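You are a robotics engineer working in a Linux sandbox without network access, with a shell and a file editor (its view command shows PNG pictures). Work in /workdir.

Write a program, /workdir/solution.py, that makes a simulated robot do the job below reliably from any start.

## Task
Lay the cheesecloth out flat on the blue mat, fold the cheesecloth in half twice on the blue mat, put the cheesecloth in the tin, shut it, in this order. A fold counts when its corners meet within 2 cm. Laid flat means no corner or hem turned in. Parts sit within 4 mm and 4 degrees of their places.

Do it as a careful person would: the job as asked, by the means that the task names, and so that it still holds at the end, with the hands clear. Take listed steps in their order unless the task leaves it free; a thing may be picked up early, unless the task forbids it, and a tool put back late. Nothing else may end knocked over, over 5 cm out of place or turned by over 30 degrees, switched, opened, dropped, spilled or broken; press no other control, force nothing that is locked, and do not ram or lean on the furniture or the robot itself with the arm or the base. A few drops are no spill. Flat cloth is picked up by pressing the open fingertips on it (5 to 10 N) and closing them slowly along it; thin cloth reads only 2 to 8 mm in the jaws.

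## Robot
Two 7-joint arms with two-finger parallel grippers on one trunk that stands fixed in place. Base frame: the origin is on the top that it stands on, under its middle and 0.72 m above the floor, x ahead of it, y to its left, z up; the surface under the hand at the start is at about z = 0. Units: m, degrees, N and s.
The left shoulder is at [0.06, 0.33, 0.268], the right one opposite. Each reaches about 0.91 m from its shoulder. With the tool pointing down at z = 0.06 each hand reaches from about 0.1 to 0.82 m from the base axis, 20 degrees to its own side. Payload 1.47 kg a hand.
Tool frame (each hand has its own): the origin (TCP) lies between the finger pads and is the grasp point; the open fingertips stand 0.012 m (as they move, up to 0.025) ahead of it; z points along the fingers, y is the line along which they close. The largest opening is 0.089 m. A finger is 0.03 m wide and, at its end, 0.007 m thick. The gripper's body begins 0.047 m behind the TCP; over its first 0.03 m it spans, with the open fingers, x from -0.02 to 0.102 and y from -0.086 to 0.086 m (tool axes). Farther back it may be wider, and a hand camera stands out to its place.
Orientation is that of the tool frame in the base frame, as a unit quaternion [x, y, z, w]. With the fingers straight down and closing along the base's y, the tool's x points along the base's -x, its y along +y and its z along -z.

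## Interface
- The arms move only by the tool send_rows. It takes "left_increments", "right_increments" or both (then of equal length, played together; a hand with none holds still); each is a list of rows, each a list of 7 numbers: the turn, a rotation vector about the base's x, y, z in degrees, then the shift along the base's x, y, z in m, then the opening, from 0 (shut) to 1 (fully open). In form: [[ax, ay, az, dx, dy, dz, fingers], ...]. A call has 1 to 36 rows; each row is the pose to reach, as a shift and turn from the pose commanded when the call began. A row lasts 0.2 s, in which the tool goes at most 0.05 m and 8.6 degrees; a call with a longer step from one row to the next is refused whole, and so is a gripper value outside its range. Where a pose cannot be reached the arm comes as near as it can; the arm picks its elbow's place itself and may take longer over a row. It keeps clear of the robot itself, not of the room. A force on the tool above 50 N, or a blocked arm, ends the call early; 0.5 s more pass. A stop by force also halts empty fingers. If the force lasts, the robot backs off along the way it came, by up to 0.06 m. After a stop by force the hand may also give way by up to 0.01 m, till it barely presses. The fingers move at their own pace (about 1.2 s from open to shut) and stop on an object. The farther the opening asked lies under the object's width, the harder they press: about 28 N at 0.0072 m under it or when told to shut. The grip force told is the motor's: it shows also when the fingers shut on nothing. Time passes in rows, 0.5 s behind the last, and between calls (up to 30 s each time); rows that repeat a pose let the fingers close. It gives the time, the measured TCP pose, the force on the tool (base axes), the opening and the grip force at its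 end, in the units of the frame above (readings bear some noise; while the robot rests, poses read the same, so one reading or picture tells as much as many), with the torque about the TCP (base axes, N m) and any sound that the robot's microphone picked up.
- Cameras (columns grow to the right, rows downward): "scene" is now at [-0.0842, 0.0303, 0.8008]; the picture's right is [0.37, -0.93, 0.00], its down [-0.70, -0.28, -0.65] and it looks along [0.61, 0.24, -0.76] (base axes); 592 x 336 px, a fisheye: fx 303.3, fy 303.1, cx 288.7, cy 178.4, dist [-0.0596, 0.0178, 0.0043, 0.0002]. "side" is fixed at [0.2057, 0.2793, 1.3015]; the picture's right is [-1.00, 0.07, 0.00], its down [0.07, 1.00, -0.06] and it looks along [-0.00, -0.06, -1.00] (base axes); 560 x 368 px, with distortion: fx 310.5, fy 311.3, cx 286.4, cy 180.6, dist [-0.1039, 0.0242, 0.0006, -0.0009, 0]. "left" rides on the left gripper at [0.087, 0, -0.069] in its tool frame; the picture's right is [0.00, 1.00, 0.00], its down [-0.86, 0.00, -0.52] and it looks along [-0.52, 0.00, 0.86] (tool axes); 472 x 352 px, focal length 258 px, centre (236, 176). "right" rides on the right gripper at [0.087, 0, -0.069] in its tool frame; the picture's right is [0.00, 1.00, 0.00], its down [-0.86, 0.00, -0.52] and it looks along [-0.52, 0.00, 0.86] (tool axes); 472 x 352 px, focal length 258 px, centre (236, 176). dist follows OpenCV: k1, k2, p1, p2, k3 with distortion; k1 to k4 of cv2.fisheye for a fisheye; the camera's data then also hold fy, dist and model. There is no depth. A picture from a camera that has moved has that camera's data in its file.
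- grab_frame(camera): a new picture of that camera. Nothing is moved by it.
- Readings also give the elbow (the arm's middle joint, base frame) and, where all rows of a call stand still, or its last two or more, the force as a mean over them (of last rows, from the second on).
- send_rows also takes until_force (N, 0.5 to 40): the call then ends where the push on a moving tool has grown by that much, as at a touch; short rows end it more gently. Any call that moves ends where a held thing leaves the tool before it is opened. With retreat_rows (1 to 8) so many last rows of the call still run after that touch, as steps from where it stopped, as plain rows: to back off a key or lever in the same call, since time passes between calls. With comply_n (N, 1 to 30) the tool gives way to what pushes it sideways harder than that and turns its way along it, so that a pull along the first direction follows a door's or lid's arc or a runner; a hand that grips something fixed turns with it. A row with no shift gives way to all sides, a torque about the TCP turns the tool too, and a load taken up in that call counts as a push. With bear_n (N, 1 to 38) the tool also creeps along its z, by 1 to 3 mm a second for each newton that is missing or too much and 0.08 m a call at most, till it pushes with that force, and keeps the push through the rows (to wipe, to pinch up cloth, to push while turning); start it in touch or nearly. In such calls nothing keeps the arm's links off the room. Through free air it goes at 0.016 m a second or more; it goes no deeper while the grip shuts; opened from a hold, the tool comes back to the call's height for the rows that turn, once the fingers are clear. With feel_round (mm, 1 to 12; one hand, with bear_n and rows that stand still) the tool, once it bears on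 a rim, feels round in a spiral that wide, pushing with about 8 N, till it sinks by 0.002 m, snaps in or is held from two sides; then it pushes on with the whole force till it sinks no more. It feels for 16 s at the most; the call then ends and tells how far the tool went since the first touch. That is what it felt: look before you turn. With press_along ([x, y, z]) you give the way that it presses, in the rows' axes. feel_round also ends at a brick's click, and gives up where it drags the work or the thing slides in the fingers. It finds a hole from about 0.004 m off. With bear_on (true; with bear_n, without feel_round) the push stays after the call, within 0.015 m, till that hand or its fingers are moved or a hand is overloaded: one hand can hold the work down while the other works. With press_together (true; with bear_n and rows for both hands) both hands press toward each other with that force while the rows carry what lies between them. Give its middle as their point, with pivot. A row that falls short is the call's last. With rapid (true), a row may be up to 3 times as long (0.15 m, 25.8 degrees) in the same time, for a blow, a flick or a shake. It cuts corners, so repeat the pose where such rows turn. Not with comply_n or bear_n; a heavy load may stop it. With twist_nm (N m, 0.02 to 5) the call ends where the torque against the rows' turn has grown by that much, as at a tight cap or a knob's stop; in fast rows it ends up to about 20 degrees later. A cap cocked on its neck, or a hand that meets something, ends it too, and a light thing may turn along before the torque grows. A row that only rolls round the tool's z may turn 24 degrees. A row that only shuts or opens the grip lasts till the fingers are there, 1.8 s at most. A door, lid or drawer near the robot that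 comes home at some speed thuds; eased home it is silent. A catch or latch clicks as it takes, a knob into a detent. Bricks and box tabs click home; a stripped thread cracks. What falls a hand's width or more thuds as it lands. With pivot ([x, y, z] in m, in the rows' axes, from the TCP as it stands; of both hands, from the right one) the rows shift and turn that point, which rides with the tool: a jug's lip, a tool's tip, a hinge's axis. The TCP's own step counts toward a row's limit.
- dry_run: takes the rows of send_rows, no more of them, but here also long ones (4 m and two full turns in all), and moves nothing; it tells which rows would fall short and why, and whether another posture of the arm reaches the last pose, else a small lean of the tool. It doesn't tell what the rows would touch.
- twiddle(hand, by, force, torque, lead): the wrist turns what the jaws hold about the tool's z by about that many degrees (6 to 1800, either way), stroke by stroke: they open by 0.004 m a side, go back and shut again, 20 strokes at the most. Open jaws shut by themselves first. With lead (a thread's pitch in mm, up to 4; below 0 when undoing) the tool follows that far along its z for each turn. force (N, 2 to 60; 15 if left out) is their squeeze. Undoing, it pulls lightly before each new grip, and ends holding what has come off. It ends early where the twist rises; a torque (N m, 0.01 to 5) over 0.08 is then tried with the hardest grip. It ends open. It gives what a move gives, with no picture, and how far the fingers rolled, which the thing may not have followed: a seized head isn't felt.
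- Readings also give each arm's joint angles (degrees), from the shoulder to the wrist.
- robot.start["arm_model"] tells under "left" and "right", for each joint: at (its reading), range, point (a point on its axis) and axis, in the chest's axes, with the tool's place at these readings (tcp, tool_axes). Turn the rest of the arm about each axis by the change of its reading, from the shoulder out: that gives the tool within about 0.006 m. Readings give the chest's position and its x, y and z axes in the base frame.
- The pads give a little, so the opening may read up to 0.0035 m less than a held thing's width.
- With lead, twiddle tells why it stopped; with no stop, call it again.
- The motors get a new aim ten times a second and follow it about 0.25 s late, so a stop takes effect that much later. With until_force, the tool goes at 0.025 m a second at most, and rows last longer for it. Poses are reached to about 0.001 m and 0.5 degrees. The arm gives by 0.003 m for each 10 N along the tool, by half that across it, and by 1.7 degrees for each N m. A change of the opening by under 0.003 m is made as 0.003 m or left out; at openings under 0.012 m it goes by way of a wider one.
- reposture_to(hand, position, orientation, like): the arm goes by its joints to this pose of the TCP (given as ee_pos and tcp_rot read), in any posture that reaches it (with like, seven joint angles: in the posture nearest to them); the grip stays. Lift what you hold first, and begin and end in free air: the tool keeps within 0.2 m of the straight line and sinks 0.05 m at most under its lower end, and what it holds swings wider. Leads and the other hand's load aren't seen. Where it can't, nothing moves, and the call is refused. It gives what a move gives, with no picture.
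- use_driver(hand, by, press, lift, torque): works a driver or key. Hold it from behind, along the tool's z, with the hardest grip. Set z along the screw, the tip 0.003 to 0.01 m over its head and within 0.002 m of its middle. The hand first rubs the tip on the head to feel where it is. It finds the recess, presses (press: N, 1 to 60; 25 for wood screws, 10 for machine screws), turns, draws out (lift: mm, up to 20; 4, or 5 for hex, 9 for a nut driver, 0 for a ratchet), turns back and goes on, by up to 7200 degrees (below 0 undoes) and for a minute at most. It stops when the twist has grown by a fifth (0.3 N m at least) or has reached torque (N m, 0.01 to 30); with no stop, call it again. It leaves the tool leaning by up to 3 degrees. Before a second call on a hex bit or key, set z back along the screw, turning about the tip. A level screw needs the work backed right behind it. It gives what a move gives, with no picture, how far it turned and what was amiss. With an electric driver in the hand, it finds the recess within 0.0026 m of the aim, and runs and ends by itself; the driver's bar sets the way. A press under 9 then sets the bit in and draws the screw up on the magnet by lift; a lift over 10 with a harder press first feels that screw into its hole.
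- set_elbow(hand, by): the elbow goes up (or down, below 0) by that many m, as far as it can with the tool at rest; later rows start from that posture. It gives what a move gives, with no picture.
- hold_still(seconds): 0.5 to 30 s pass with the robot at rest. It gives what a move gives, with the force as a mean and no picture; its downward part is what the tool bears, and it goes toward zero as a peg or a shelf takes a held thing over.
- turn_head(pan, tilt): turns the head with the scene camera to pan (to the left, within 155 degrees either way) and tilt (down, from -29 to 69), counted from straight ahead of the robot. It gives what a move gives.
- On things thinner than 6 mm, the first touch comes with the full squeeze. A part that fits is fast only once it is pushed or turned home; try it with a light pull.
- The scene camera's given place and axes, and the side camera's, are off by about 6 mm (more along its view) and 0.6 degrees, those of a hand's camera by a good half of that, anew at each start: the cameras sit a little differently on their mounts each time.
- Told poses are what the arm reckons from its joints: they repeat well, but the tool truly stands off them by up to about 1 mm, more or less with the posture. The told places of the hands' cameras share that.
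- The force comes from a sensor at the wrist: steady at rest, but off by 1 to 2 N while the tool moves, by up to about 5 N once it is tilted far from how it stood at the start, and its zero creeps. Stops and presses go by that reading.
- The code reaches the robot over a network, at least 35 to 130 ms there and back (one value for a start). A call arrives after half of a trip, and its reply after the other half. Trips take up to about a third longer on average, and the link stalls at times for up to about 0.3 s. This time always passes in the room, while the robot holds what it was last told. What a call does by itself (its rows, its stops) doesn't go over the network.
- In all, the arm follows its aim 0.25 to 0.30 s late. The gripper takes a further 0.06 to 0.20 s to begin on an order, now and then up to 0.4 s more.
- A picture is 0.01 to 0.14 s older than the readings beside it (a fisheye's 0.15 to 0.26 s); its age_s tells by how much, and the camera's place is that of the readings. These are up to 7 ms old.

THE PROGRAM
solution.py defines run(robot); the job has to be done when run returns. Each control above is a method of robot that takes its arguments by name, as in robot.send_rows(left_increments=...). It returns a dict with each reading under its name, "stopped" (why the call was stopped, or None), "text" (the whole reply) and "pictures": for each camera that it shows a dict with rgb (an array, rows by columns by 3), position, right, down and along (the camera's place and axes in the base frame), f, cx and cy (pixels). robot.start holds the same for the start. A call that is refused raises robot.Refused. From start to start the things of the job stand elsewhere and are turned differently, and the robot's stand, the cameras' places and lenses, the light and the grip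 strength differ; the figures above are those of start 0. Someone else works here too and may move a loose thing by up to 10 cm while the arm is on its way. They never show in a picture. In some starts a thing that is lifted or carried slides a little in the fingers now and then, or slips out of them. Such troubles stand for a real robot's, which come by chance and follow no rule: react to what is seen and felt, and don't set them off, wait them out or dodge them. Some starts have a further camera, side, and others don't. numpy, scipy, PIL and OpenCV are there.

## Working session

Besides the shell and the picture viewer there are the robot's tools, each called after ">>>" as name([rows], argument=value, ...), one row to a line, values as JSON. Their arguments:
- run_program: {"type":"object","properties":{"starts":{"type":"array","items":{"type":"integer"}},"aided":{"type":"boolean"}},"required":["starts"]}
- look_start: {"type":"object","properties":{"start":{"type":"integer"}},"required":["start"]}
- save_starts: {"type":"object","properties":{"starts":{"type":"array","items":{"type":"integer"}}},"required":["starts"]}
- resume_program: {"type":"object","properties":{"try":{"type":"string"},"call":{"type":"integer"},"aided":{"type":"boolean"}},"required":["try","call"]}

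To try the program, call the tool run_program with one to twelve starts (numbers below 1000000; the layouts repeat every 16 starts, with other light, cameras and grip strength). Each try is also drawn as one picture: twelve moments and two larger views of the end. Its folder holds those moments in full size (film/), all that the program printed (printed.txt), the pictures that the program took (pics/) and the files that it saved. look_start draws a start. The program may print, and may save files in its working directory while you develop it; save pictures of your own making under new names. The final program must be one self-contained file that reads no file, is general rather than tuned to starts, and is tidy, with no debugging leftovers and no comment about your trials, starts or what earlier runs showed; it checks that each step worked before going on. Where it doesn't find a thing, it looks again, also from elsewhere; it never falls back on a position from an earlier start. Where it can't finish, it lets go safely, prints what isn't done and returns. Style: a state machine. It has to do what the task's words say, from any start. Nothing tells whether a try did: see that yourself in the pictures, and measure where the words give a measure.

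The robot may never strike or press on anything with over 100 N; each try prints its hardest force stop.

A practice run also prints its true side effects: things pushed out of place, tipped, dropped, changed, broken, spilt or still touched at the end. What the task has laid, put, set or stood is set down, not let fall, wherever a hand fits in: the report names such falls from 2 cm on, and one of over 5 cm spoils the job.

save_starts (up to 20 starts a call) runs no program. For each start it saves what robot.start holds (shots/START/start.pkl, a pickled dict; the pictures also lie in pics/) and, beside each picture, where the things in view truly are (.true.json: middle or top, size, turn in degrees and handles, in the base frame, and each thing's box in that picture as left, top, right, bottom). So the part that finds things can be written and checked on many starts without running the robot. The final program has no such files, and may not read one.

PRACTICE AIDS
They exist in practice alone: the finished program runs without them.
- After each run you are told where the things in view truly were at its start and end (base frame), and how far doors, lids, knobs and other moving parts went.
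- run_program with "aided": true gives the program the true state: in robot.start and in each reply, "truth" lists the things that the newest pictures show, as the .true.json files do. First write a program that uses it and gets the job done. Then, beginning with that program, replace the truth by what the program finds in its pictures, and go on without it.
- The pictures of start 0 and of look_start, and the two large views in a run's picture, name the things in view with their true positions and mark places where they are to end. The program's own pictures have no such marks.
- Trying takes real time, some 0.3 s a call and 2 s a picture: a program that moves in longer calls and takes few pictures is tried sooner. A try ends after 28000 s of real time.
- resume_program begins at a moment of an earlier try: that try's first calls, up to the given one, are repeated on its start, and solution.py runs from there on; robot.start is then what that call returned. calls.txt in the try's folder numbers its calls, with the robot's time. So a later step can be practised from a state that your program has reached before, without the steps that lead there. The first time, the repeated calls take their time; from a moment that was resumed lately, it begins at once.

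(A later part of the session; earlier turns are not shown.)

```bash
cd /workdir; head -c 29000 src/d_job.py
```

```text
# ---------------------------------------------------------------- handling cloth

PINCH = 0.45            # the opening from which flat cloth is pinched up
PINCH_AT = 0.026        # the middle of a pinch at a corner, along the hem that the jaws close along ...
PINCH_IN = 0.012        # ... and in from that hem
DIAGONAL_SPAN = 0.345   # the least distance of hands that hold opposite corners taut
HEM_SPAN = 0.208        # that of hands at the two ends of a hem
LEFT_LYING = 0.004
STRIP_TAKE, PACKET_TAKE = 0.027, 0.032      # how much of the folded cloth's edge the jaws take in
SIDES = {'left': 1, 'right': -1}


@dataclass
class Spot:
    """Where to pinch: the place, the way in which the jaws close, the yaw that suits best,
    and the heading in which the cloth leaves the hand."""
    place: np.ndarray
    way: np.ndarray
    suits: float
    leaves: float

    @classmethod
    def at_corner(cls, corner, hem, along=PINCH_AT):
        """A pinch that closes along the corner's first (0) or second (1) hem."""
        way = corner.hems[hem]
        return cls(corner.tip + way * along + corner.hems[1 - hem] * PINCH_IN, way,
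                   heading(way) + (90 if hem else -90), heading(-corner.out))


class Fingers:
    """Takes hold of cloth, carries it and lets it go."""

    def __init__(self, body, scene):
        self.body, self.scene = body, scene
        self.twist = {}         # for a hand that holds cloth: its yaw less the heading in which the cloth leaves it

    def holds(self, hand):
        return self.body.grip[hand] == 0 and self.body.gap(hand) > 0.0012

    def check_hold(self, hands):
        for hand in hands:
            if not self.holds(hand):
                raise Setback(f'the {hand} hand holds no cloth')

    @staticmethod
    def jaw_yaw(hand, place, way, suits):
        yaws = [wrist_yaw(hand, place, heading(way) + turn) for turn in (90, -90)]
        return min((y for y in yaws if abs(y - azimuth(hand, place) + 180) < 165), key=lambda y: abs(wrap(y - suits)))

    def pinch_pose(self, hand, spot):
        """Both fingertips level on the spot; where the tool has to lean, it is their lower edges that stand there."""
        yaw = self.jaw_yaw(hand, spot.place, spot.way, spot.suits)
        pose = self.body.eased(hand, [*spot.place, MAT_TOP + 0.004], yaw, unit(yaw), spare=0.4)
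        lean = length(pose.lean)
        return pose.moved(0.014 * np.r_[pose.lean / lean, math.sin(math.radians(lean))]) if lean else pose

    def rub(self, shifts, start, end, force):
        """Bears on the cloth with the fingertips and changes their opening slowly, each hand shifting as given."""
        shares = np.linspace(0, 1, max(4, round(abs(end - start) * 18)) + 1)
        shares = [0, 0, *(s for s in shares if not 0 < start + (end - start) * s < 0.14), 1]
        self.body.call('send_rows', bear_n=force, **{
            hand + '_increments': [[0, 0, 0, *(shift * s).tolist(), 0, float(start + (end - start) * s)] for s in shares]
            for hand, shift in shifts.items()})
        self.body.grip.update(dict.fromkeys(shifts, end))

    def pinch(self, spots):
        """Pinches up one layer at each hand's spot; tells whether all hands hold."""
        body = self.body
        poses = {hand: self.pinch_pose(hand, spot) for hand, spot in spots.items()}
        self.twist.update({hand: poses[hand].yaw - spot.leaves for hand, spot in spots.items()})
        body.hover(poses, PINCH)
        body.move(poses, speed=0.12)
        self.rub(dict.fromkeys(poses, np.zeros(2)), PINCH, 0.0, 7)
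        body.move({hand: pose.moved(0.025 * UP) for hand, pose in poses.items()})
        return all(map(self.holds, poses))

    def scoop(self, hand, edge, inward, take, tilt):
        """Takes all layers by their edge: one fingertip pins them, the other slides along the mat and turns the edge up."""
        body, scene, width = self.body, self.scene, take + 0.006
        yaw = self.jaw_yaw(hand, edge, inward, -150)

        def astride(edge):
            return Pose.tips_at([*(edge + inward * (take - width / 2)), MAT_TOP + 0.007], yaw, inward * tilt)

        body.hover({hand: astride(edge)}, width / JAW)
        cloth = scene.cloth(hand, scene.camera(hand))
        if cloth is None or length(cloth.rim(edge, -inward) - edge) > 0.012:
            raise Setback('the cloth is not where it was')
        edge = cloth.rim(edge, -inward)
        body.move({hand: [astride(edge).moved(0.03 * UP), astride(edge)]}, speed=0.1)
        self.rub({hand: inward * width / 2}, width / JAW, 0.0, 14)
        down = body.pose(hand)
        body.move({hand: [down.moved(0.025 * UP), down.moved(np.r_[inward * 0.04, 0.07])]}, speed=0.1)
        self.check_hold([hand])
        cloth = scene.cloth(hand, scene.camera(hand))
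        if cloth and (cloth.tip_toward(-inward) - edge) @ inward < LEFT_LYING:
            body.move({hand: [down.moved(0.025 * UP), down.moved(0.003 * UP)]}, speed=0.1)
            self.rub({hand: -inward * width / 2}, 0.0, width / JAW, 4)
            body.withdraw([hand])
            raise Setback('a layer was left lying')

    def yaw_for(self, hand, leaves, *places):
        """The yaw at which the cloth leaves a hand with that heading, as far as the wrist allows at all the places."""
        bearings = [azimuth(hand, place) for place in places]
        low, high = max(bearings) - 335, min(bearings) - 25
        return float(np.clip((low + high) / 2 + wrap(leaves + self.twist[hand] - (low + high) / 2), low, high))

    def abreast(self, x, y, z, span, yaws, way=None):
        """Poses for both hands, side by side."""
        return {h: self.body.eased(h, [x, y + sign * span / 2, z], yaws[h], way) for h, sign in SIDES.items()}

    def carry(self, *stages, **options):
        self.body.move({hand: [stage[hand] for stage in stages] for hand in stages[0]}, may_lean=True, **options)
        self.check_hold(stages[0])

    def stretch(self, most):
        """Draws the hands apart till the cloth between them is taut; gives their distance."""
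        body = self.body
        here = {hand: body.pose(hand) for hand in HANDS}
        way = direction(here['left'].tips - here['right'].tips)
        body.move({h: here[h].moved(sign * way * most / 2) for h, sign in SIDES.items()}, speed=0.025, until_force=2.5)
        self.check_hold(HANDS)
        return length(body.pose('left').tips - body.pose('right').tips)

    def let_go(self, hands, opening=0.55, toward=(0, 0)):
        """Opens the jaws clear of the table. With toward, only the finger on that side moves."""
        body, rows = self.body, {}
        shares = np.array([0.25, 0.5, 0.75, 1, 1])
        for hand in hands:
            here = body.pose(hand)
            shift = np.r_[toward, abs(here.rot.apply([0, 1, 0])[2]) * (1 + length(toward))] * opening * JAW / 2
            rows[hand] = [here.moved(shift * share) for share in shares]
        body.play(rows, dict.fromkeys(hands, shares * opening))
        body.withdraw(hands)


# ---------------------------------------------------------------- the job

HEAP, LAID, FOLDED_ONCE, FOLDED_TWICE, STOWED, SHUT = range(6)
STEPS = ('lay the cloth out flat', 'fold it once', 'fold it again', 'put it in the tin', 'shut the tin')


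class Job:
    """The state machine: each state does one step and returns the next state."""
    MOST_SETBACKS = 14

    def __init__(self, robot):
        self.body = Body(robot)
        self.scene = Scene(self.body)
        self.fingers = Fingers(self.body, self.scene)
        self.stage = HEAP                   # how far the job has come, unless the next look shows otherwise
        self.surveyed = False
        self.cloth_at = self.cloth = self.tin = self.lid = self.lid_place = None
        self.lid_hold = None                # while the lid is held: the fingertips' height over it and the tool's lean
        self.holder = None                  # the hand from which the cloth hangs while it is drawn out
        self.handovers = self.misses = self.smoothings = 0

    def run(self):
        state, setbacks = self.survey, 0
        while state:
            try:
                state = state()
            except Setback as setback:
                print(f'{state.__name__}: {setback}')
                setbacks += 1
                state = self.recover if setbacks < self.MOST_SETBACKS else self.give_up

    # ---- looking

    def survey(self):
        """Finds the mat and the table's edge, and calibrates both cameras on the mat."""
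        body, scene = self.body, self.scene
        body.park('left')
        first = scene.find_mat()
        body.elbow_limit = scene.mat_high[0] - 0.58
        scene.calibrate('right', first)
        scene.find_table_edge(remounted(first[0], scene.mount['right']))
        body.park('right')
        scene.mat_low, scene.mat_high = scene.calibrate('left')
        self.cloth_at = np.array([scene.edge_x - 0.2, scene.mat_low[1] - 0.17])
        self.surveyed = True
        return self.assess

    def see_cloth(self, hand, point, height, yaws=None):
        cloth = self.scene.cloth(hand, self.scene.look(hand, point, height, yaws))
        if cloth is None:
            raise Setback('the cloth is not in sight')
        return cloth

    def find_cloth(self):
        """The whole cloth as seen from above, looking first where it was left."""
        scene = self.scene
        hand = 'right' if self.stage < FOLDED_ONCE else 'left'
        self.body.park(OTHER[hand])
        height = {HEAP: 0.36, LAID: 0.42, FOLDED_ONCE: 0.34, FOLDED_TWICE: 0.28}[self.stage]
        points = [self.cloth_at, (scene.mat_low + scene.mat_high) / 2, (scene.edge_x - 0.2, -0.15)]
        yaws = [-180, -135, -225] if self.stage == HEAP else [-180]
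        for point in points:
            cloth = scene.cloth(hand, scene.look(hand, point, height, yaws))
            height += 0.03
            if cloth and not cloth.in_sight.all():
                cloth = scene.cloth(hand, scene.look(hand, cloth.middle, height, yaws))
            if cloth:
                return cloth
        return None

    def on_mat(self, cloth):
        return ((cloth.edge > self.scene.mat_low - 0.03) & (cloth.edge < self.scene.mat_high + 0.03)).all()

    def square_tips(self):
        """The cloth's near left, near right, far right and far left corners."""
        yaw = wrap(self.cloth.box().yaw, 90)
        return np.array([self.cloth.tip_toward(unit(yaw + turn)) for turn in (135, -135, -45, 45)])

    def assess(self):
        """Checks the last step by the cloth's shape; a cloth that is not as it should be is laid out anew."""
        cloth = self.cloth = self.find_cloth()
        if cloth is None:
            return self.fetch_back
        self.cloth_at, box = cloth.middle, cloth.box()
        neat = self.on_mat(cloth) and cloth.area > 0.92 * box.length * box.width
        if self.stage == LAID and neat and box.width > CLOTH_SIDE - 0.02 and abs(wrap(box.yaw, 90)) < 20:
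            tips = self.square_tips()
            short = CLOTH_SIDE - np.linalg.norm(tips - np.roll(tips, 1, 0), axis=1).min()
            if short > 0.014 and self.smoothings < 2:
                return self.smooth
            if short < 0.02:
                return self.fold_once
        if self.stage == FOLDED_ONCE and neat and abs(box.length - CLOTH_SIDE) < 0.018 and -0.006 < box.width - CLOTH_SIDE / 2 < 0.017:
            return self.fold_twice
        if self.stage == FOLDED_TWICE and neat and box.length < CLOTH_SIDE / 2 + 0.013 and box.width > CLOTH_SIDE / 2 - 0.012:
            return self.stow
        if self.stage != HEAP:
            self.stage = HEAP
            raise Setback('the cloth does not lie as it should')
        return self.take_heap

    # ---- laying out

    @staticmethod
    def corner_spot(hand, corner):
        """The right hand takes a corner at its tip. The left one takes it some way along a hem,
        so that the cloth will fold a little off its diagonal."""
        if hand == 'right':
            return Spot.at_corner(corner, 1)
        return replace(Spot.at_corner(corner, 1, float(np.clip(corner.runs[1] - 0.03, PINCH_AT, 0.06))), suits=-160)

    def take_heap(self):
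        """Takes hold of the heap, by a corner if one shows."""
        body, cloth = self.body, self.cloth
        hand = 'left' if cloth.middle[1] > 0.12 else 'right'
        corners = sorted(cloth.corners, key=lambda c: -c.score * min(sum(c.runs), 0.2) * length(c.tip - cloth.middle))
        spots = [self.corner_spot(hand, corner) for corner in corners if corner.score > 0.05]
        spots += [Spot((cloth.middle + 3 * cloth.tip_toward(unit(way))) / 4, unit(way), -180, way + 180) for way in (0, -90, 90, 180)]
        spots = [s for s in spots if self.within_reach(hand, s.place)]
        if not spots:
            raise Setback('the cloth lies out of reach')
        body.park(OTHER[hand])
        if not self.fingers.pinch({hand: spots[self.misses % len(spots)]}):
            self.misses += 1
            raise Setback('the heap was missed')
        self.holder, self.handovers, self.misses = hand, 0, 0
        return self.draw_out

    def within_reach(self, hand, place):
        return (0.15 < place[0] < self.scene.edge_x - 0.012 and place[1] < self.scene.mat_high[1] - 0.02
                and 0.17 < length(place - SHOULDER[hand]) < 0.74 and length(place - SHOULDER[OTHER[hand]]) > 0.2)

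    def draw_out(self):
        """Lets the cloth hang from one hand and draws it out on the table; its farthest corner trails behind."""
        body, fingers, hand = self.body, self.fingers, self.holder
        x, side = float(np.clip(self.scene.edge_x - 0.15, 0.32, 0.38)), SIDES[hand]
        end = self.scene.mat_low[1] + (0.32 if hand == 'left' else -0.28)
        start = end - 0.48 * side
        here, yaw = body.pose(hand), fingers.yaw_for(hand, -90 * side, (x, start), (x, end))
        top = body.eased(hand, [x, start, 0.36], yaw)
        between = here.tips * 0.6 + top.tips * 0.4
        rising = body.eased(hand, [*between[:2], min(between[2] + 0.08, 0.35)], (here.yaw + yaw) / 2)
        fingers.carry({hand: rising}, {hand: top}, wait=2)
        fingers.carry(*({hand: body.eased(hand, [x, y, z], yaw)} for y, z in ((start + 0.33 * side, 0.05), (end, 0.025))), speed=0.18)
        return self.take_trailing_corner

    def take_second(self, hand, point, yaws, choose):
        """Looks, and pinches the spot that choose picks; tries again where the fingers come up empty."""
        for _ in range(3):
            spot = choose(self.see_cloth(hand, point, 0.3, yaws))
            self.fingers.check_hold([OTHER[hand]])
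            if self.fingers.pinch({hand: spot}):
                return
            self.body.withdraw([hand])
        raise Setback('the corner was missed')

    def take_trailing_corner(self):
        """Takes that corner too. Unless the hands then hold the ends of a diagonal, the first one lets go."""
        body, fingers, first = self.body, self.fingers, self.holder
        second, held = OTHER[first], body.pose(first).tips[:2]

        def trailing(cloth):
            farthest = cloth.edge[np.argmax(np.linalg.norm(cloth.edge - held, axis=1))]
            return self.corner_spot(second, cloth.corner_toward(direction(farthest - held)))

        self.take_second(second, held - [0, 0.3 * SIDES[first]], [-180, -180 + 45 * SIDES[second]], trailing)
        span = float(np.clip(length(body.pose(second).tips[:2] - held), 0.2, 0.3))
        fingers.carry(fingers.abreast(0.35, self.aside(), 0.26, span, self.facing_yaws()))
        if fingers.stretch(0.42 - span) > DIAGONAL_SPAN and abs(wrap(fingers.twist['right'] - 135)) < 30:
            return self.halve
        self.holder, self.handovers = second, self.handovers + 1
        if self.handovers > 4:
            raise Setback('no two opposite corners were found')
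        fingers.let_go([first])
        body.park(first)
        return self.draw_out

    def aside(self):
        """The y at which the triangle is laid, its side corner clear of the mat's rim."""
        return min(0.0, self.scene.mat_low[1] - 0.03)

    def facing_yaws(self):
        return {h: self.fingers.yaw_for(h, -90 * side, *((x, self.aside() + 0.18 * side) for x in (0.18, self.scene.edge_x)))
                for h, side in SIDES.items()}

    def halve(self):
        """Lays the cloth down as a triangle, one side corner standing out toward the robot."""
        body, fingers, edge_x = self.body, self.fingers, self.scene.edge_x
        start, end, y, yaws = max(0.175, edge_x - 0.31), edge_x - 0.025, self.aside(), self.facing_yaws()
        span = length(body.pose('left').tips - body.pose('right').tips) - 0.015
        fingers.carry(fingers.abreast(start, y, 0.26, span, yaws), wait=2)
        fingers.carry(fingers.abreast(start + 0.16, y, 0.07, span, yaws), fingers.abreast(end, y, 0.012, span, yaws), speed=0.15)
        fingers.let_go(['left'])
        return self.take_side_corner

    def take_side_corner(self):
        held = self.body.pose('right').tips[:2]
        self.take_second('left', held + [-0.15, 0.17], [-180, -135, -225], lambda cloth: Spot.at_corner(cloth.corner_toward(unit(180)), 0))
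        return self.lay

    def lay(self):
        """With two neighbouring corners held: lets the cloth hang, then draws it over the table's edge onto the mat."""
        body, fingers, scene, ahead = self.body, self.fingers, self.scene, unit(0)
        y, drop = scene.mat_low[1] + 0.175, CLOTH_SIDE - 0.02
        end, beyond = scene.mat_high[0] - 0.022 - drop, scene.edge_x + 0.04
        yaws = {h: fingers.yaw_for(h, -45 * sign, (0.25, y + 0.11 * sign), (beyond, y + 0.11 * sign)) for h, sign in SIDES.items()}
        here = {hand: body.pose(hand) for hand in HANDS}
        span = min(length(here['left'].tips - here['right'].tips), CLOTH_SIDE - 0.11)
        hang = fingers.abreast(scene.edge_x - 0.08, y - 0.05, 0.29, span, yaws, ahead)
        fingers.carry({h: body.eased(h, (2 * here[h].tips + hang[h].tips) / 3 + 0.06 * UP, (2 * here[h].yaw + yaws[h]) / 3)
                       for h in HANDS}, hang)
        span = fingers.stretch(0.10) - 0.006
        if abs(span - HEM_SPAN) > 0.025:
            raise Setback('the hands do not hold the ends of one hem')

        def at(x, z):
            nearest = {'left': SHOULDER['left'][0] + 0.102, 'right': SHOULDER['left'][0] + 0.085}
            return {h: body.eased(h, [max(x, nearest[h]), y + sign * span / 2, z], yaws[h], ahead) for h, sign in SIDES.items()}

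        fingers.carry(at(beyond, drop + 0.035), at(beyond, drop - 0.035), wait=2)
        fingers.carry(at(scene.edge_x - 0.07, 0.11), at(end + 0.08, 0.045), at(end, 0.03), speed=0.12)
        fingers.carry(at(end, MAT_TOP + 0.006), speed=0.05)
        fingers.rub({h: unit(90) * sign * PINCH * JAW / 2 for h, sign in SIDES.items()}, 0.0, PINCH, 3)
        body.withdraw(HANDS)
        self.stage, self.smoothings, self.cloth_at = LAID, 0, np.array([max(end, 0.16) + drop / 2, y])
        return self.assess

    def smooth(self):
        """Strokes outward the corner that lies farthest from where a flat cloth would have it."""
        body, tips = self.body, self.square_tips()
        along = direction(tips[3] - tips[2])
        middle = (tips[2] + tips[3]) / 2 + np.array([-along[1], along[0]]) * CLOTH_SIDE / 2
        outs = np.array([unit(heading(along) - 90 + turn) for turn in (135, -135, -45, 45)])
        lacks = middle + outs * CLOTH_SIDE / math.sqrt(2) - tips
        worst = int(np.argmax((lacks * outs).sum(1) - (np.linalg.norm(tips - SHOULDER['left'], axis=1) < 0.13)))
        hand = 'left' if worst in (0, 3) else 'right'
        place = tips[worst] - outs[worst] * 0.016
        self.smoothings += 1
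        body.park(OTHER[hand])
        pose = self.fingers.pinch_pose(hand, Spot(place, direction(lacks[worst]), -180, 0))
        body.hover({hand: pose}, 0.0)
        body.move({hand: pose.moved(0.003 * UP)}, speed=0.1)
        self.fingers.rub({hand: lacks[worst] * 1.2}, 0.0, 0.0, 3)
        body.withdraw([hand])
        return self.assess

    # ---- folding

    def fold_once(self):
        """Lifts the cloth by its middle line, so that both halves hang together, and lays them down one on the other."""
        fingers, scene, ahead = self.fingers, self.scene, unit(0)
        tips = self.square_tips()
        middles = {'left': (tips[0] + tips[3]) / 2 + 0.0025 * ahead, 'right': (tips[1] + tips[2]) / 2 + 0.0025 * ahead}
        across = direction(middles['left'] - middles['right'])
        along = unit(heading(across) - 90)
        self.body.park('right')
        if not fingers.pinch({h: Spot(self.cloth.rim(middles[h], sign * across) - sign * across * PINCH_IN, along, -90, heading(along))
                              for h, sign in SIDES.items()}):
            raise Setback('a hem was missed')
        self.stage, y = FOLDED_ONCE, scene.mat_low[1] + 0.18
        x, middle_x = scene.mat_high[0] + 0.015, max(tips[:, 0].mean(), 0.3)
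        yaws = {h: fingers.yaw_for(h, 0, (middle_x, y + 0.14 * sign), (x, y + 0.14 * sign)) for h, sign in SIDES.items()}
        fingers.carry(fingers.abreast(middle_x, y, 0.16, CLOTH_SIDE - 0.03, yaws, ahead), speed=0.12)
        span = fingers.stretch(0.05) - 0.008
        fingers.carry(fingers.abreast(x, y, 0.155, span, yaws, ahead), wait=2)
        fingers.carry(*(fingers.abreast(x - back, y, z, span, yaws, ahead) for back, z in ((0.05, 0.10), (0.15, 0.035), (0.18, 0.015))),
                      speed=0.1)
        fingers.let_go(HANDS)
        self.cloth_at = np.array([x - 0.125, y])
        return self.assess

    def fold_twice(self):
        """Turns the strip's right end over onto its left end."""
        body, fingers, box, take = self.body, self.fingers, self.cloth.box(), STRIP_TAKE
        along = unit(90 + wrap(box.yaw - 90, 180))
        source, target = self.cloth.rim(box.middle, -along), self.cloth.rim(box.middle, along)
        fingers.scoop('left', source, along, take, 3.5)
        self.stage, here = FOLDED_TWICE, body.pose('left')

        def short_of(distance, z, pitch):
            return {'left': body.eased('left', [*(target - along * (take + distance)), z], here.yaw, lean=-along * pitch, spare=0.4)}

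        way = (target - here.tips[:2]) @ along - take
        fingers.carry(short_of(0.6 * way, 0.10, 7), short_of(0.05, 0.07, 14), speed=0.1)
        cloth = self.scene.cloth('left', self.scene.camera('left'))
        if cloth is not None and length(cloth.rim(target, along) - target) < 0.04:
            target = cloth.rim(target, along)
        fingers.carry(short_of(0.012, 0.04, 20), short_of(0.0, 0.016, 20), speed=0.08, wait=1)
        fingers.let_go(['left'], 0.4, along)
        self.cloth_at = target - along * CLOTH_SIDE / 4
        return self.assess

    # ---- the tin

    def stow(self):
        """Takes the packet by its open left edge, so that no layer can shift, and lays it down in the tin."""
        body, fingers, scene, box = self.body, self.fingers, self.scene, self.cloth.box()
        tin = self.tin = scene.find_tin(self.tin)
        out, drop = unit(wrap(box.yaw, 90) + 90), CLOTH_SIDE / 2 - PACKET_TAKE
        fingers.scoop('left', self.cloth.rim(box.middle, out), -out, PACKET_TAKE, 6)
        here = body.pose('left')

        def over_tin(offset, z):
            ahead = unit(tin.yaw + 90)
            return {'left': body.eased('left', [*(tin.middle + ahead * offset), z], here.yaw + wrap(heading(ahead) - heading(out)), spare=0.4)}

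        fingers.carry({'left': body.eased('left', [*(here.tips[:2] - out * 0.05), drop + 0.09], here.yaw)}, speed=0.1)
        fingers.carry(over_tin(-0.07, drop + 0.09), speed=0.12, wait=3)
        scene.camera('left')
        fingers.carry(over_tin(-0.072, drop + 0.012), over_tin(-0.04, drop - 0.018), over_tin(0.02, 0.06),
                      over_tin(drop - 0.075, 0.016), speed=0.08, wait=1)
        fingers.let_go(['left'], 0.3, unit(tin.yaw + 90))
        return self.check_stowed

    def check_stowed(self):
        scene = self.scene
        tin = self.tin = scene.find_tin(self.tin)
        cloth = scene.cloth_in_tin(scene.camera('left'), tin)
        inside = cloth and np.abs((cloth.edge - tin.middle) @ np.array([unit(tin.yaw), unit(tin.yaw + 90)]).T).max() < TIN_SIDE / 2
        if not inside:
            self.stage = HEAP
            raise Setback('the packet does not lie folded in the tin')
        self.stage = STOWED
        return self.take_lid

    def fetch_back(self):
        """Brings a cloth that lies badly in or on the tin back to the table."""
        body, fingers, scene = self.body, self.fingers, self.scene
        self.stage = HEAP
        body.park('right')
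        tin = self.tin = scene.find_tin(self.tin)
        cloth = scene.cloth_in_tin(scene.camera('left'), tin)
        if cloth is None:
            raise Setback('the cloth is not in sight')
        place = tin.middle + np.clip(cloth.middle - tin.middle, -0.04, 0.04)
        if not fingers.pinch({'left': Spot(place, unit(tin.yaw + 90), -180, 0)}):
            raise Setback('the cloth was missed')
        self.cloth_at = np.array([scene.edge_x - 0.17, scene.mat_low[1] + 0.05])
        fingers.carry(*({'left': body.eased('left', p, -180)} for p in ([*place, 0.33], [*self.cloth_at, 0.33], [*self.cloth_at, 0.03])))
        fingers.let_go(['left'])
        return self.assess

    def take_lid(self):
        """Feels down to the lid astride its handle and grips that."""
        body, scene = self.body, self.scene
        lid = self.lid = scene.find_lid(self.lid)
        yaw = -155 + wrap(lid.yaw + 155, 180)
        pose = body.eased('left', [*lid.middle, lid.top], yaw, unit(yaw), spare=0.1)
        body.hover({'left': pose}, 0.45, 0.06)
        bars = scene.bars(scene.shelf_view(scene.camera('left'), lid.top + 0.02))
        if not any(abs(cross(bar.middle - lid.middle, unit(lid.yaw))) < 0.006 and length(bar.middle - lid.middle) < 0.02 for bar in bars):
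            raise Setback('the lid is not where it was')
        body.move({'left': pose.moved(0.012 * UP)}, speed=0.1)
        if not body.move({'left': pose.moved(-0.016 * UP)}, speed=0.02, until_force=4):
            raise Setback('the lid was not felt')
        body.move({'left': body.pose('left').moved(0.005 * UP)})
        body.set_grips({'left': 0.0})
        if not 0.006 < body.gap('left') < 0.02:
            body.set_grips({'left': 0.45})
            raise Setback('the handle was missed')
        if length(lid.middle - self.tin.middle) > TIN_SIDE:
            lid.top = LID_TOP
            self.lid_place = Box(lid.middle, yaw, LID_SIDE, LID_SIDE, LID_TOP)
        self.lid_hold = body.pose('left').tips[2] - lid.top, pose.lean @ unit(yaw)
        return self.shut

    def lid_pose(self, middle, yaw, top):
        """The pose that has the held lid level at that place."""
        above, lean = self.lid_hold
        return Pose.tips_at([*middle, top + above], yaw, unit(yaw) * lean)

    def carry_lid(self, middle, yaw, top):
        """Takes the lid over the tin's rim to a place and lowers it till it touches."""
        body, here, high = self.body, self.body.pose('left'), LID_SHUT + 0.04
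        between = (here.tips[:2] + middle) / 2 + [0, 0.12 * length(here.tips[:2] - middle)]
        body.move({'left': [self.lid_pose(here.tips[:2], here.yaw, high), self.lid_pose(between, (here.yaw + yaw) / 2, high),
                            self.lid_pose(middle, yaw, high), self.lid_pose(middle, yaw, top + 0.024)]}, speed=0.12)
        if body.gap('left') < 0.006:
            raise Setback('the lid has slipped out')
        body.move({'left': self.lid_pose(middle, yaw, top - 0.008)}, speed=0.02, until_force=6)

    def let_lid_go(self):
        self.body.set_grips({'left': 0.45})
        self.lid_hold = None
        self.body.withdraw(['left'])

    def shut(self):
        body, tin = self.body, self.tin
        yaw = (-90 if body.pose('left').yaw > -200 else -270) + tin.yaw
        self.carry_lid(tin.middle, yaw, LID_SHUT)
        seated = self.lid_pose(tin.middle, yaw, LID_SHUT + 0.004).pos[2]
        if body.pose('left').pos[2] > seated:
            body.call('send_rows', left_increments=[[0] * 7] * 5, bear_n=12, feel_round=8)
        if body.pose('left').pos[2] > seated:
            raise Setback('the lid does not go down on the tin')
        self.let_lid_go()
        return self.check_shut

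    def check_shut(self):
        lid = self.lid = self.scene.find_lid(self.tin)
        if length(lid.middle - self.tin.middle) > 0.005 or abs(wrap(lid.yaw - self.tin.yaw, 90)) > 3 or lid.top > LID_SHUT + 0.006:
            raise Setback('the lid does not sit on the tin')
        self.stage = SHUT
        print('The cloth lies folded in the shut tin.')
        return None

    # ---- setbacks

    def free_hands(self):
        """Sets down what the hands hold and lifts them clear."""
        body, fingers = self.body, self.fingers
        holding = [hand for hand in HANDS if fingers.holds(hand)]
        for hand in HA
```

```bash
cd /workdir; tail -c +28900 src/d_job.py; echo ------; cat src/z_dev.py; echo -----; cat src/x4.py src/x6.py src/z_resume.py; echo ----; cat dev/mock.py; cat dev/seq.py
```

```text
self.fingers
        holding = [hand for hand in HANDS if fingers.holds(hand)]
        for hand in HANDS:
            if hand not in holding and body.pose(hand).tips[2] < 0.12:
                body.withdraw([hand])
        if self.lid_hold:
            if holding:
                self.carry_lid(self.lid_place.middle, self.lid_place.yaw, LID_TOP)
                self.lid = self.lid_place
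            self.let_lid_go()
        elif holding:
            for hand in set(HANDS) - set(holding):
                if body.pose(hand).tips[2] > 0.05:
                    body.park(hand)
            here = {hand: body.pose(hand) for hand in holding}
            middle = np.mean([pose.tips for pose in here.values()], axis=0)
            low = middle[2] < 0.04 and middle[0] < self.scene.edge_x and middle[1] < self.scene.mat_high[1]
            place = middle[:2] if low else np.array([self.scene.edge_x - 0.16, np.clip(middle[1], -0.1, self.scene.mat_low[1] + 0.15)])
            heights = [0.015] if low else [max(middle[2], 0.2), 0.03]
            body.move({h: [body.eased(h, [*(p.tips[:2] - middle[:2] + place), z], p.yaw) for z in heights] for h, p in here.items()},
                      may_lean=True)
            self.cloth_at = place
            fingers.let_go(holding, 0.45)

    def recover(self):
        self.free_hands()
        if not self.surveyed:
            return self.survey
        if self.stage < STOWED:
            return self.assess
        covered = self.lid is not None and length(self.lid.middle - self.tin.middle) < TIN_SIDE
        return self.take_lid if covered else self.check_stowed

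    def give_up(self):
        try:
            self.free_hands()
        except Setback as setback:
            print(f'give_up: {setback}')
            self.body.set_grips(dict.fromkeys(HANDS, 0.5))
        print('Not done: ' + ', '.join(STEPS[self.stage:]))
        return None


def run(robot):
    Job(robot).run()
------


import time, pickle, os, traceback, builtins, re, functools
np.set_printoptions(precision=4, suppress=True, linewidth=200)
T0 = time.time()
def log(*a):
    with open('log.txt', 'a') as F: builtins.print(*a, file=F)
def print(*a):
    log('PRINT', *a); builtins.print(*a)
def start_no(): return int(re.search(r'start(\d+)', os.getcwd()).group(1))
def truth(body, name, key=None):
    for t in body.now.get('truth') or []:
        if t['name'] == name and (key is None or key in t): return t
STATE = ['']
_call = Body.call
_n = [0]
def call(self, control, **a):
    t = self.now['time']
    r = _call(self, control, **a)
    extra = [l[:200] for l in r['text'].split('\n') if l and not l.startswith(('time', 'left_', 'right_', 'chest', 'head', 'right joints', 'left joints', 'taken', 'hardest', 'stops so'))]
    who = '<'.join(f.name for f in traceback.extract_stack()[-2:-8:-1] if f.name not in ('play', '<module>', 'wrapped', 'run'))
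    with open('moves.txt', 'a') as F:
        builtins.print(f"{self.now['time']:.1f} +{self.now['time']-t:.1f} {control} {who}", *[f"| {h[0]} {self.pose(h).tips} {self.pose(h).yaw:.0f} {self.pose(h).lean.round(0)} g{self.gap(h)*1e3:.1f} J{np.array(self.joints(h)).round(0).astype(int).tolist()} F{self.now[h+'_ft_force']}" for h in HANDS if h + '_increments' in a or a.get('hand') == h], *extra, file=F)
    if extra and control != 'dry_run' and 'as much as was asked' not in str(extra): log(f"{self.now['time']:.1f} note", extra)
    if control == 'grab_frame':
        _n[0] += 1
        job = JOB[0]
        extra = dict(mount=job.scene.mount.get(a['camera']), wood=job.scene.wood.get(a['camera']), edge_x=job.scene.edge_x, mat=(job.scene.mat_low, job.scene.mat_high))
        pickle.dump((r['pictures'][a['camera']], {k: v for k, v in self.now.items() if k not in ('pictures', 'arm_model')}, extra), open(f"p{_n[0]:03d}_{STATE[0]}_{a['camera']}.pkl", 'wb'))
        c = truth(self, 'cheesecloth') or {}
        l, t = truth(self, 'tin lid') or {}, truth(self, 'tin', 'centre') or {}
        if STATE[0] in ('take_lid', 'shut', 'check_shut') or 'lid' in STATE[0]: log(f"{self.now['time']:.1f} pic {_n[0]} {STATE[0]} lid {l.get('centre')} {l.get('yaw')} {l.get('tilt')} tin {t.get('centre')} {t.get('yaw')}")
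        elif STATE[0] != 'survey': log(f"{self.now['time']:.1f} pic {_n[0]} {STATE[0]} own {c.get('own_corners')} open {c.get('lies_open')} top {c.get('top_z')}")
    return r
Body.call = call
JOB = [None]
Corner.__repr__ = lambda s: f'C({s.tip} ang {s.angle:.0f} out {heading(s.out):.0f} run {s.runs[0]*1e3:.0f},{s.runs[1]*1e3:.0f} sc {s.score:.2f})'
Box.__repr__ = lambda s: f'B({s.middle} yaw {s.yaw:.1f} {s.length:.4f} x {s.width:.4f} top {s.top:.4f})'
def hook(cls, name, before=None, after=None):
    f = getattr(cls, name)
    @functools.wraps(f)
    def wrapped(self, *a, **k):
        if before: before(self, *a)
        r = f(self, *a, **k)
        if after: after(self, r, *a)
        return r
    setattr(cls, name, wrapped)
def snap(tag, cam):
    s = STATE[0]; STATE[0] = tag; JOB[0].body.picture(cam); STATE[0] = s
for _name in ('survey assess take_heap draw_out take_trailing_corner halve take_side_corner lay smooth fold_once fold_twice stow check_stowed fetch_back take_lid shut check_shut recover give_up').split():
    def _b(self, _name=_name): STATE[0] = _name; log(f"{self.body.now['time']:.1f} == {_name} (stage {self.stage}; call {len(open('moves.txt').readlines()) if os.path.exists('moves.txt') else 0})")
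    if hasattr(Job, _name): hook(Job, _name, _b)
def _cloth(self, c, *a):
    if c is None: return log('     no cloth')
    b = c.box(); y = wrap(b.yaw, 90); tips = np.array([c.tip_toward(unit(y + t)) for t in (135, -135, -45, 45)])
    log(f'     {b} fill {c.area/b.length/b.width:.3f} sight {c.in_sight.mean():.2f} sides {np.linalg.norm(tips - np.roll(tips, 1, 0), axis=1).round(3)}')
    if JOB[0].stage == HEAP:
        for x in c.corners[:3]: log('    ', x)
hook(Scene, 'cloth', after=_cloth); hook(Scene, 'cloth_in_tin', after=_cloth)
hook(Scene, 'calibrate', after=lambda s, r, h, *a: log('     calib', h, r, (s.mount[h][:3] * 1e3).round(1), np.degrees(s.mount[h][3:]).round(2), 'wood', round(s.wood[h], 3), 'edge', s.edge_x))
hook(Scene, 'spot_tin', after=lambda s, r, *a: log('     tin', r)); hook(Scene, 'spot_lid', after=lambda s, r, *a: log('     lid', r))
hook(Fingers, 'stretch', after=lambda s, r, *a: log(f'     span {r:.3f}'))
hook(Fingers, 'pinch', after=lambda s, r, spots: log('     pinch', {h: s.body.gap(h) for h in spots}))
hook(Fingers, 'scoop', after=lambda s, r, h, *a: log('     scoop', s.body.gap(h)))
hook(Body, 'apart', after=lambda s, r, rows: (lambda m: m < 0.05 and log(f'     room {m:.3f}'))(min(l.room_to(r_) for l, r_ in zip(*(rows.get(h, [s.pose(h)] * len(next(iter(rows.values())))) for h in HANDS)))))
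hook(Job, '__init__', after=lambda s, r, *a: (JOB.__setitem__(0, s), setup(s)))
_run = run
def run(robot):
    try: _run(robot)
    except Exception: log(traceback.format_exc()); print(traceback.format_exc()[-400:])
    print(STATE, round(time.time() - T0))
-----

def setup(job):
    job.MOST_SETBACKS = 4
hook(Fingers, 'let_go', before=lambda s, hands, *a: STATE[0] in ('fold_twice', 'stow') and snap('land', 'left'))
hook(Job, 'carry_lid', before=lambda s, *a: snap('lidheld', 'left'), after=lambda s, r, *a: (log('     lid touch', s.body.pose('left').tips, s.lid_hold), snap('lidon', 'left')))
hook(Job, 'let_lid_go', before=lambda s, *a: log('     lid let go', s.body.pose('left').tips))
exec(open('/workdir/src/z_resume.py').read())
def setup(job): pass
LEFT_LYING = -1
def cycle(job, take, tilt, into_tin):
    body, fingers, scene = job.body, job.fingers, job.scene
    cloth = job.cloth = job.find_cloth(); box = cloth.box(); log('RES before', spread(body))
    if into_tin: tin = scene.find_tin()
    along = unit(wrap(box.yaw, 90) + 90)
    fingers.scoop('left', cloth.rim(box.middle, -along), along, take, tilt)
    here, drop = body.pose('left'), CLOTH_SIDE / 2 + 0.004 - take
    fingers.carry({'left': body.eased('left', [*(here.tips[:2] + along * 0.05), drop + 0.09], here.yaw)}, speed=0.1, wait=3)
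    snap('hang', 'left'); log('RES hang', take, tilt, body.gap('left'), spread(body))
    middle, way = (tin.middle, unit(tin.yaw + 90)) if into_tin else (np.array([scene.mat_high[0] - 0.11, scene.mat_low[1] + 0.2]), unit(90))
    def at(offset, z): return {'left': body.eased('left', [*(middle + way * offset), z], here.yaw + wrap(heading(way) - heading(along)), spare=0.4)}
    end = 0.078 - drop
    if into_tin:
        fingers.carry(at(0.15, drop + 0.09), at(0.15, drop + 0.025), speed=0.12, wait=2)
        fingers.carry(at(0.05, drop + 0.015), at(end + 0.035, 0.07), at(end + 0.01, 0.04), at(end, 0.014), speed=0.08)
    else:
        fingers.carry(at(0.14, drop + 0.02), speed=0.12, wait=2)
        fingers.carry(at(0.09, drop - 0.03), at(end + 0.03, 0.035), at(end, 0.014), speed=0.1)
    snap('land', 'left')
    fingers.let_go(['left'], 0.4, -way)
    job.cloth_at = middle
def _run(robot):
    job = resumed(robot, '018'); job.stage = FOLDED_TWICE; STATE[0] = 'x'
    for take, tilt in ((0.035, 4), (0.03, 6), (0.04, 2)): cycle(job, take, tilt, False)
    cycle(job, 0.035, 4, True)
    job.check_stowed(); log('RES tin', spread(job.body))
    os.system('grep RES log.txt >> printed.txt')

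import glob
def resumed(robot, tag):
    """fills in what a resumed start lacks; gives the saved calibration"""
    n = start_no(); first = pickle.load(open(f'/workdir/shots/{n if os.path.exists(f"/workdir/shots/{n}") else n % 16}/start.pkl', 'rb'))
    pk = {f: pickle.load(open(f, 'rb')) for f in sorted(glob.glob(f'/workdir/runs/{tag}_start{n}/p0*.pkl')) if 'survey' not in f}
    t = robot.start.get('time')
    now = min((p[1] for p in pk.values()), key=lambda x: abs(x['time'] - t))
    for k, v in {**first, **now}.items(): robot.start.setdefault(k, v)
    job = Job(robot); s = job.scene
    for f, p in pk.items():
        h = f[:-4].split('_')[-1]; s.mount[h], s.wood[h], s.edge_x, (s.mat_low, s.mat_high) = p[2]['mount'], p[2]['wood'], p[2]['edge_x'], p[2]['mat']
    job.surveyed = True; job.body.elbow_limit = s.mat_high[0] - 0.58
    job.cloth_at = np.array(truth(job.body, 'cheesecloth')['centre'][:2]) if truth(job.body, 'cheesecloth') else (s.mat_low + s.mat_high) / 2
    return job
def spread(body):
    c = np.array(truth(body, 'cheesecloth')['own_corners']); d = np.linalg.norm(c[:, None] - c, axis=2).max()
    return f'spread {d*1e3:.0f} rel {((c - c[c[:, 2].argmin()]) * 1e3).round().astype(int).tolist()}'
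----
"""kinematic stand-in for the robot: draws rough pictures, checks that the program runs"""
import sys,pickle,os,numpy as np,glob,json,types,cv2
from scipy.spatial.transform import Rotation
src=open('/workdir/solution.py').read()
mod=types.ModuleType('sol'); sys.modules['sol']=mod; G=mod.__dict__; exec(src,G)
n=int(sys.argv[1]); os.makedirs(f'/tmp/mock_start{n}',exist_ok=True); os.chdir(f'/tmp/mock_start{n}')
for f in glob.glob('*'): os.remove(f)
T={}
for f in glob.glob(f'/workdir/shots/{n%16}/pics/*.true.json'):
    for t in json.load(open(f))['things']: T.setdefault(t['name'],{}).update(t)
U=G['unit']; m=np.array(T['blue mat']['top'][:2]); far=m[0]+0.19
tin=m+[0.077,0.34]
LID={'c':np.array(T['tin lid']['centre'][:2]) if 'tin lid' in T else np.array([0.05,0.62]),'yaw':T.get('tin lid',{}).get('yaw',30),'top':0.018}
class R:
    class Refused(Exception): pass
    def __init__(s):
        s.start=pickle.load(open(f'/workdir/shots/{n%16}/start.pkl','rb')); s.start['truth']=[]
        s.now=dict(s.start); s.m={h:G['ArmModel'](h,s.start['arm_model'][h],np.array(s.start['chest position'])) for h in G['HANDS']}
    def rep(s,dt,stopped=None): s.now['time']+=dt; return {**s.now,'text':'','stopped':stopped,'pictures':{}}
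    def set(s,h,p,r,like=None):
        P=types.SimpleNamespace(pos=p,rot=r); s.now[h+'_joint angles']=s.m[h].solve(like or s.now[h+'_joint angles'],P,8)[0].tolist()
        s.now[h+'_ee_pos']=p.tolist(); s.now[h+'_tcp_rot']=r.as_quat().tolist()
    def send_rows(s,**a):
        st=G['STATE'][0]; stopped=None
        for h in G['HANDS']:
            rows=a.get(h+'_increments')
            if not rows: continue
            if 'until_force' in a: rows=rows[:max(1,len(rows)*(1 if st=='lay' else 2)//3)]; stopped='touch'
            assert len(rows)<=36; p0=np.array(s.now[h+'_ee_pos']); r0=Rotation.from_quat(s.now[h+'_tcp_rot']); last=(p0,r0)
            for row in rows:
                p,r=p0+row[3:6],Rotation.from_rotvec(row[:3],degrees=True)*r0
                assert np.linalg.norm(p-last[0])<=0.05 and np.degrees((r*last[1].inv()).magnitude())<=8.6 and 0<=row[6]<=1,row
                s.set(h,p,r); last=(p,r); s.now[h+'_finger_gap']=max(0.011 if st in('take_lid','shut') else 0.003,row[6]*0.0887)
            k=len(rows)
        return s.rep(k*0.2+0.6,stopped)
    def reposture_to(s,hand,position,orientation,like): s.set(hand,np.array(position),Rotation.from_quat(orientation),like); return s.rep(3)
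    def grab_frame(s,camera):
        r=s.rep(0.1); job=G['JOB'][0]; st=G['STATE'][0]
        rot=Rotation.from_quat(s.now[camera+'_tcp_rot']); cam=dict(position=np.array(s.now[camera+'_ee_pos'])+rot.apply([0.087,0,-0.069]),right=rot.apply([0,1,0]),down=rot.apply([-0.856,0,-0.517]),along=rot.apply([-0.517,0,0.856]),f=258.4,cx=236,cy=176)
        v,u=np.mgrid[:352*2,:472*2]; px=np.c_[u.ravel(),v.ravel()]/2-0.25; img=np.zeros((len(px),3),np.uint8); img[:]=(120,120,125)
        def poly(p,c,z=0.003):
            q=G['on_level'](cam,px,z); p=np.array(p); s_=np.array([G['cross'](b-a,q-a) for a,b in zip(p,np.roll(p,-1,0))])
            img[((s_>0).all(0)|(s_<0).all(0))]=c
        sq=np.array([[1,1],[-1,1],[-1,-1],[1,-1]]); rs=lambda c,y,a,b: c+(sq*[a,b])@np.array([U(y),U(y+90)])
        poly(rs([far+.03-1,0],0,1,2),(170,140,95),0); poly(m+sq*[0.19,0.2],(55,85,150))
        x=np.clip(far-0.12,0.32,0.38); A=np.array(T['cheesecloth']['own_corners'][3][:2]); d=G['heading'](A-T['cheesecloth']['centre'][:2])
        c=np.array([max(far-0.022-0.149,0.16+0.125),m[1]-0.025])
        shape={'take_trailing_corner':np.array([[x,-0.27],[x+0.09,0.0],[x,0.09],[x-0.09,0]]),
          'take_side_corner':np.array([[far,-0.21],[far,0.18],[far-0.21,-0.02]])}.get(st)
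        if shape is None: shape=[np.array([A,A+0.11*U(d+135),A+0.2*U(d+160),A+0.22*U(d+180),A+0.2*U(d+200),A+0.11*U(d+225)]),c+sq*0.149,[far-.11,c[1]]+sq*[0.075,0.149],[far-.11,c[1]+.075]+sq*0.076,0][min(job.stage,3)]
        intin=st in('check_stowed','take_lid','shut','check_shut')
        if not intin and not (st in('fold_twice','stow') and s.now['left_finger_gap']<0.01): poly(shape,(190,180,140),0.004)
        poly(tin+sq*0.107,(175,178,185),0.05)
        if intin: poly(tin+sq*0.076,(190,180,140),0.014)
        L=LID if st!='check_shut' else {'c':tin,'yaw':90,'top':0.053}
        poly(rs(L['c'],L['yaw'],.112,.112),(175,178,185),L['top']); poly(rs(L['c'],L['yaw'],.04,.007),(30,70,160),L['top']+0.02)
        cam['rgb']=cv2.resize(img.reshape(704,944,3),(472,352),interpolation=cv2.INTER_AREA); r['pictures']={camera:cam}
        return r
G['run'](R())
import sys,re,glob,numpy as np
for d in sys.argv[1:]:
    out=[]; st=''
    for l in open(d+'/log.txt'):
        m=re.match(r'[\d.]+ == (\w+) \(stage (\d); call (\d+)',l)
        if m:
            st=m[1]; stage=int(m[2]); a={'take_heap':'\n   H','draw_out':'d','take_trailing_corner':'T','halve':'hv','take_side_corner':'S','lay':'L','smooth':'sm','fold_once':'F1','fold_twice':'F2','stow':'ST','check_stowed':'cs','take_lid':'lid','shut':'shut','fetch_back':'FB'}.get(st)
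            if a: out.append(a+(f'@{m[3]}' if st in('take_heap','lay','fold_once','fold_twice','stow','take_lid') else ''))
            first=True; continue
        if l.startswith('     span'): out.append('s'+l.split()[1][2:])
        elif l.startswith('     pinch'): out.append('p'+'/'.join('%.0f'%(float(x)*1e4) for x in re.findall(r': ([\d.e-]+)',l)))
        elif l.startswith('     scoop'): out.append('sc%.0f'%(float(l.split()[1])*1e4))
        elif l.startswith('PRINT') and ':' in l: out.append('!'+l.split(': ',1)[1].strip()[:28]+'!')
        m=re.match(r'[\d.]+ pic (\d+) (\w+) own (\[\[.*\]\]) open ([\d.]+)',l)
        if m and m[2] in('assess','check_stowed') and first and stage>0:
            first=False; c=np.array(eval(m[3]))[:,:2]; D=np.linalg.norm(c[:,None]-c,axis=2); s=np.sort(D[np.triu_indices(4,1)])
            out.append(f'[{m[1]}:'+(f'open {m[4]}' if stage==1 else f'{s[0]*1e3:.0f},{s[1]*1e3:.0f}' if stage==2 else f'{s[-1]*1e3:.0f}')+']')
    print(d[5:],' '.join(out))
```

```bash
cd /workdir; ls runs/018_start113 runs/018_start113/pics | head -80; cat runs/018_start113/printed.txt | head -120; nproc; free -g
```

```text
runs/018_start113:
calls.txt
film
film.png
log.txt
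moves.txt
p001_survey_right.pkl
p002_survey_right.pkl
p003_survey_right.pkl
p004_survey_right.pkl
p005_survey_left.pkl
p006_survey_left.pkl
p007_survey_left.pkl
p008_survey_left.pkl
p009_assess_right.pkl
p010_take_trailing_corner_left.pkl
p011_take_trailing_corner_left.pkl
p012_take_trailing_corner_left.pkl
p013_take_side_corner_left.pkl
p014_assess_right.pkl
p015_assess_left.pkl
p016_fold_twice_left.pkl
p017_fold_twice_left.pkl
p018_fold_twice_left.pkl
p019_land_left.pkl
p020_assess_left.pkl
p021_stow_left.pkl
p022_stow_left.pkl
p023_stow_left.pkl
p024_assess_left.pkl
p025_stow_left.pkl
p026_stow_left.pkl
p027_stow_left.pkl
p028_assess_left.pkl
p029_stow_left.pkl
p030_stow_left.pkl
p031_stow_left.pkl
p032_stow_left.pkl
p033_land_left.pkl
p034_check_stowed_left.pkl
p035_check_stowed_left.pkl
p036_take_lid_left.pkl
p037_take_lid_left.pkl
p038_take_lid_left.pkl
p039_lidheld_left.pkl
p040_lidon_left.pkl
p041_check_shut_left.pkl
pics
printed.txt
solution.py

runs/018_start113/pics:
000_left.json
000_left.png
000_right.json
000_right.png
000_scene.json
000_scene.png
000_side.json
000_side.png
004_right.json
004_right.png
006_right.json
006_right.png
009_right.json
009_right.png
011_right.json
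011_right.png
015_left.json
015_left.png
018_left.json
018_left.png
020_left.json
020_left.png
023_left.json
023_left.png
027_right.json
027_right.png
039_left.json
039_left.png
stow: a layer was left lying
stow: a layer was left lying
The cloth lies folded in the shut tin.
['check_shut'] 846
2
               total        used        free      shared  buff/cache   available
Mem:               3           0           3           0           0           3
Swap:              0           0           0
```

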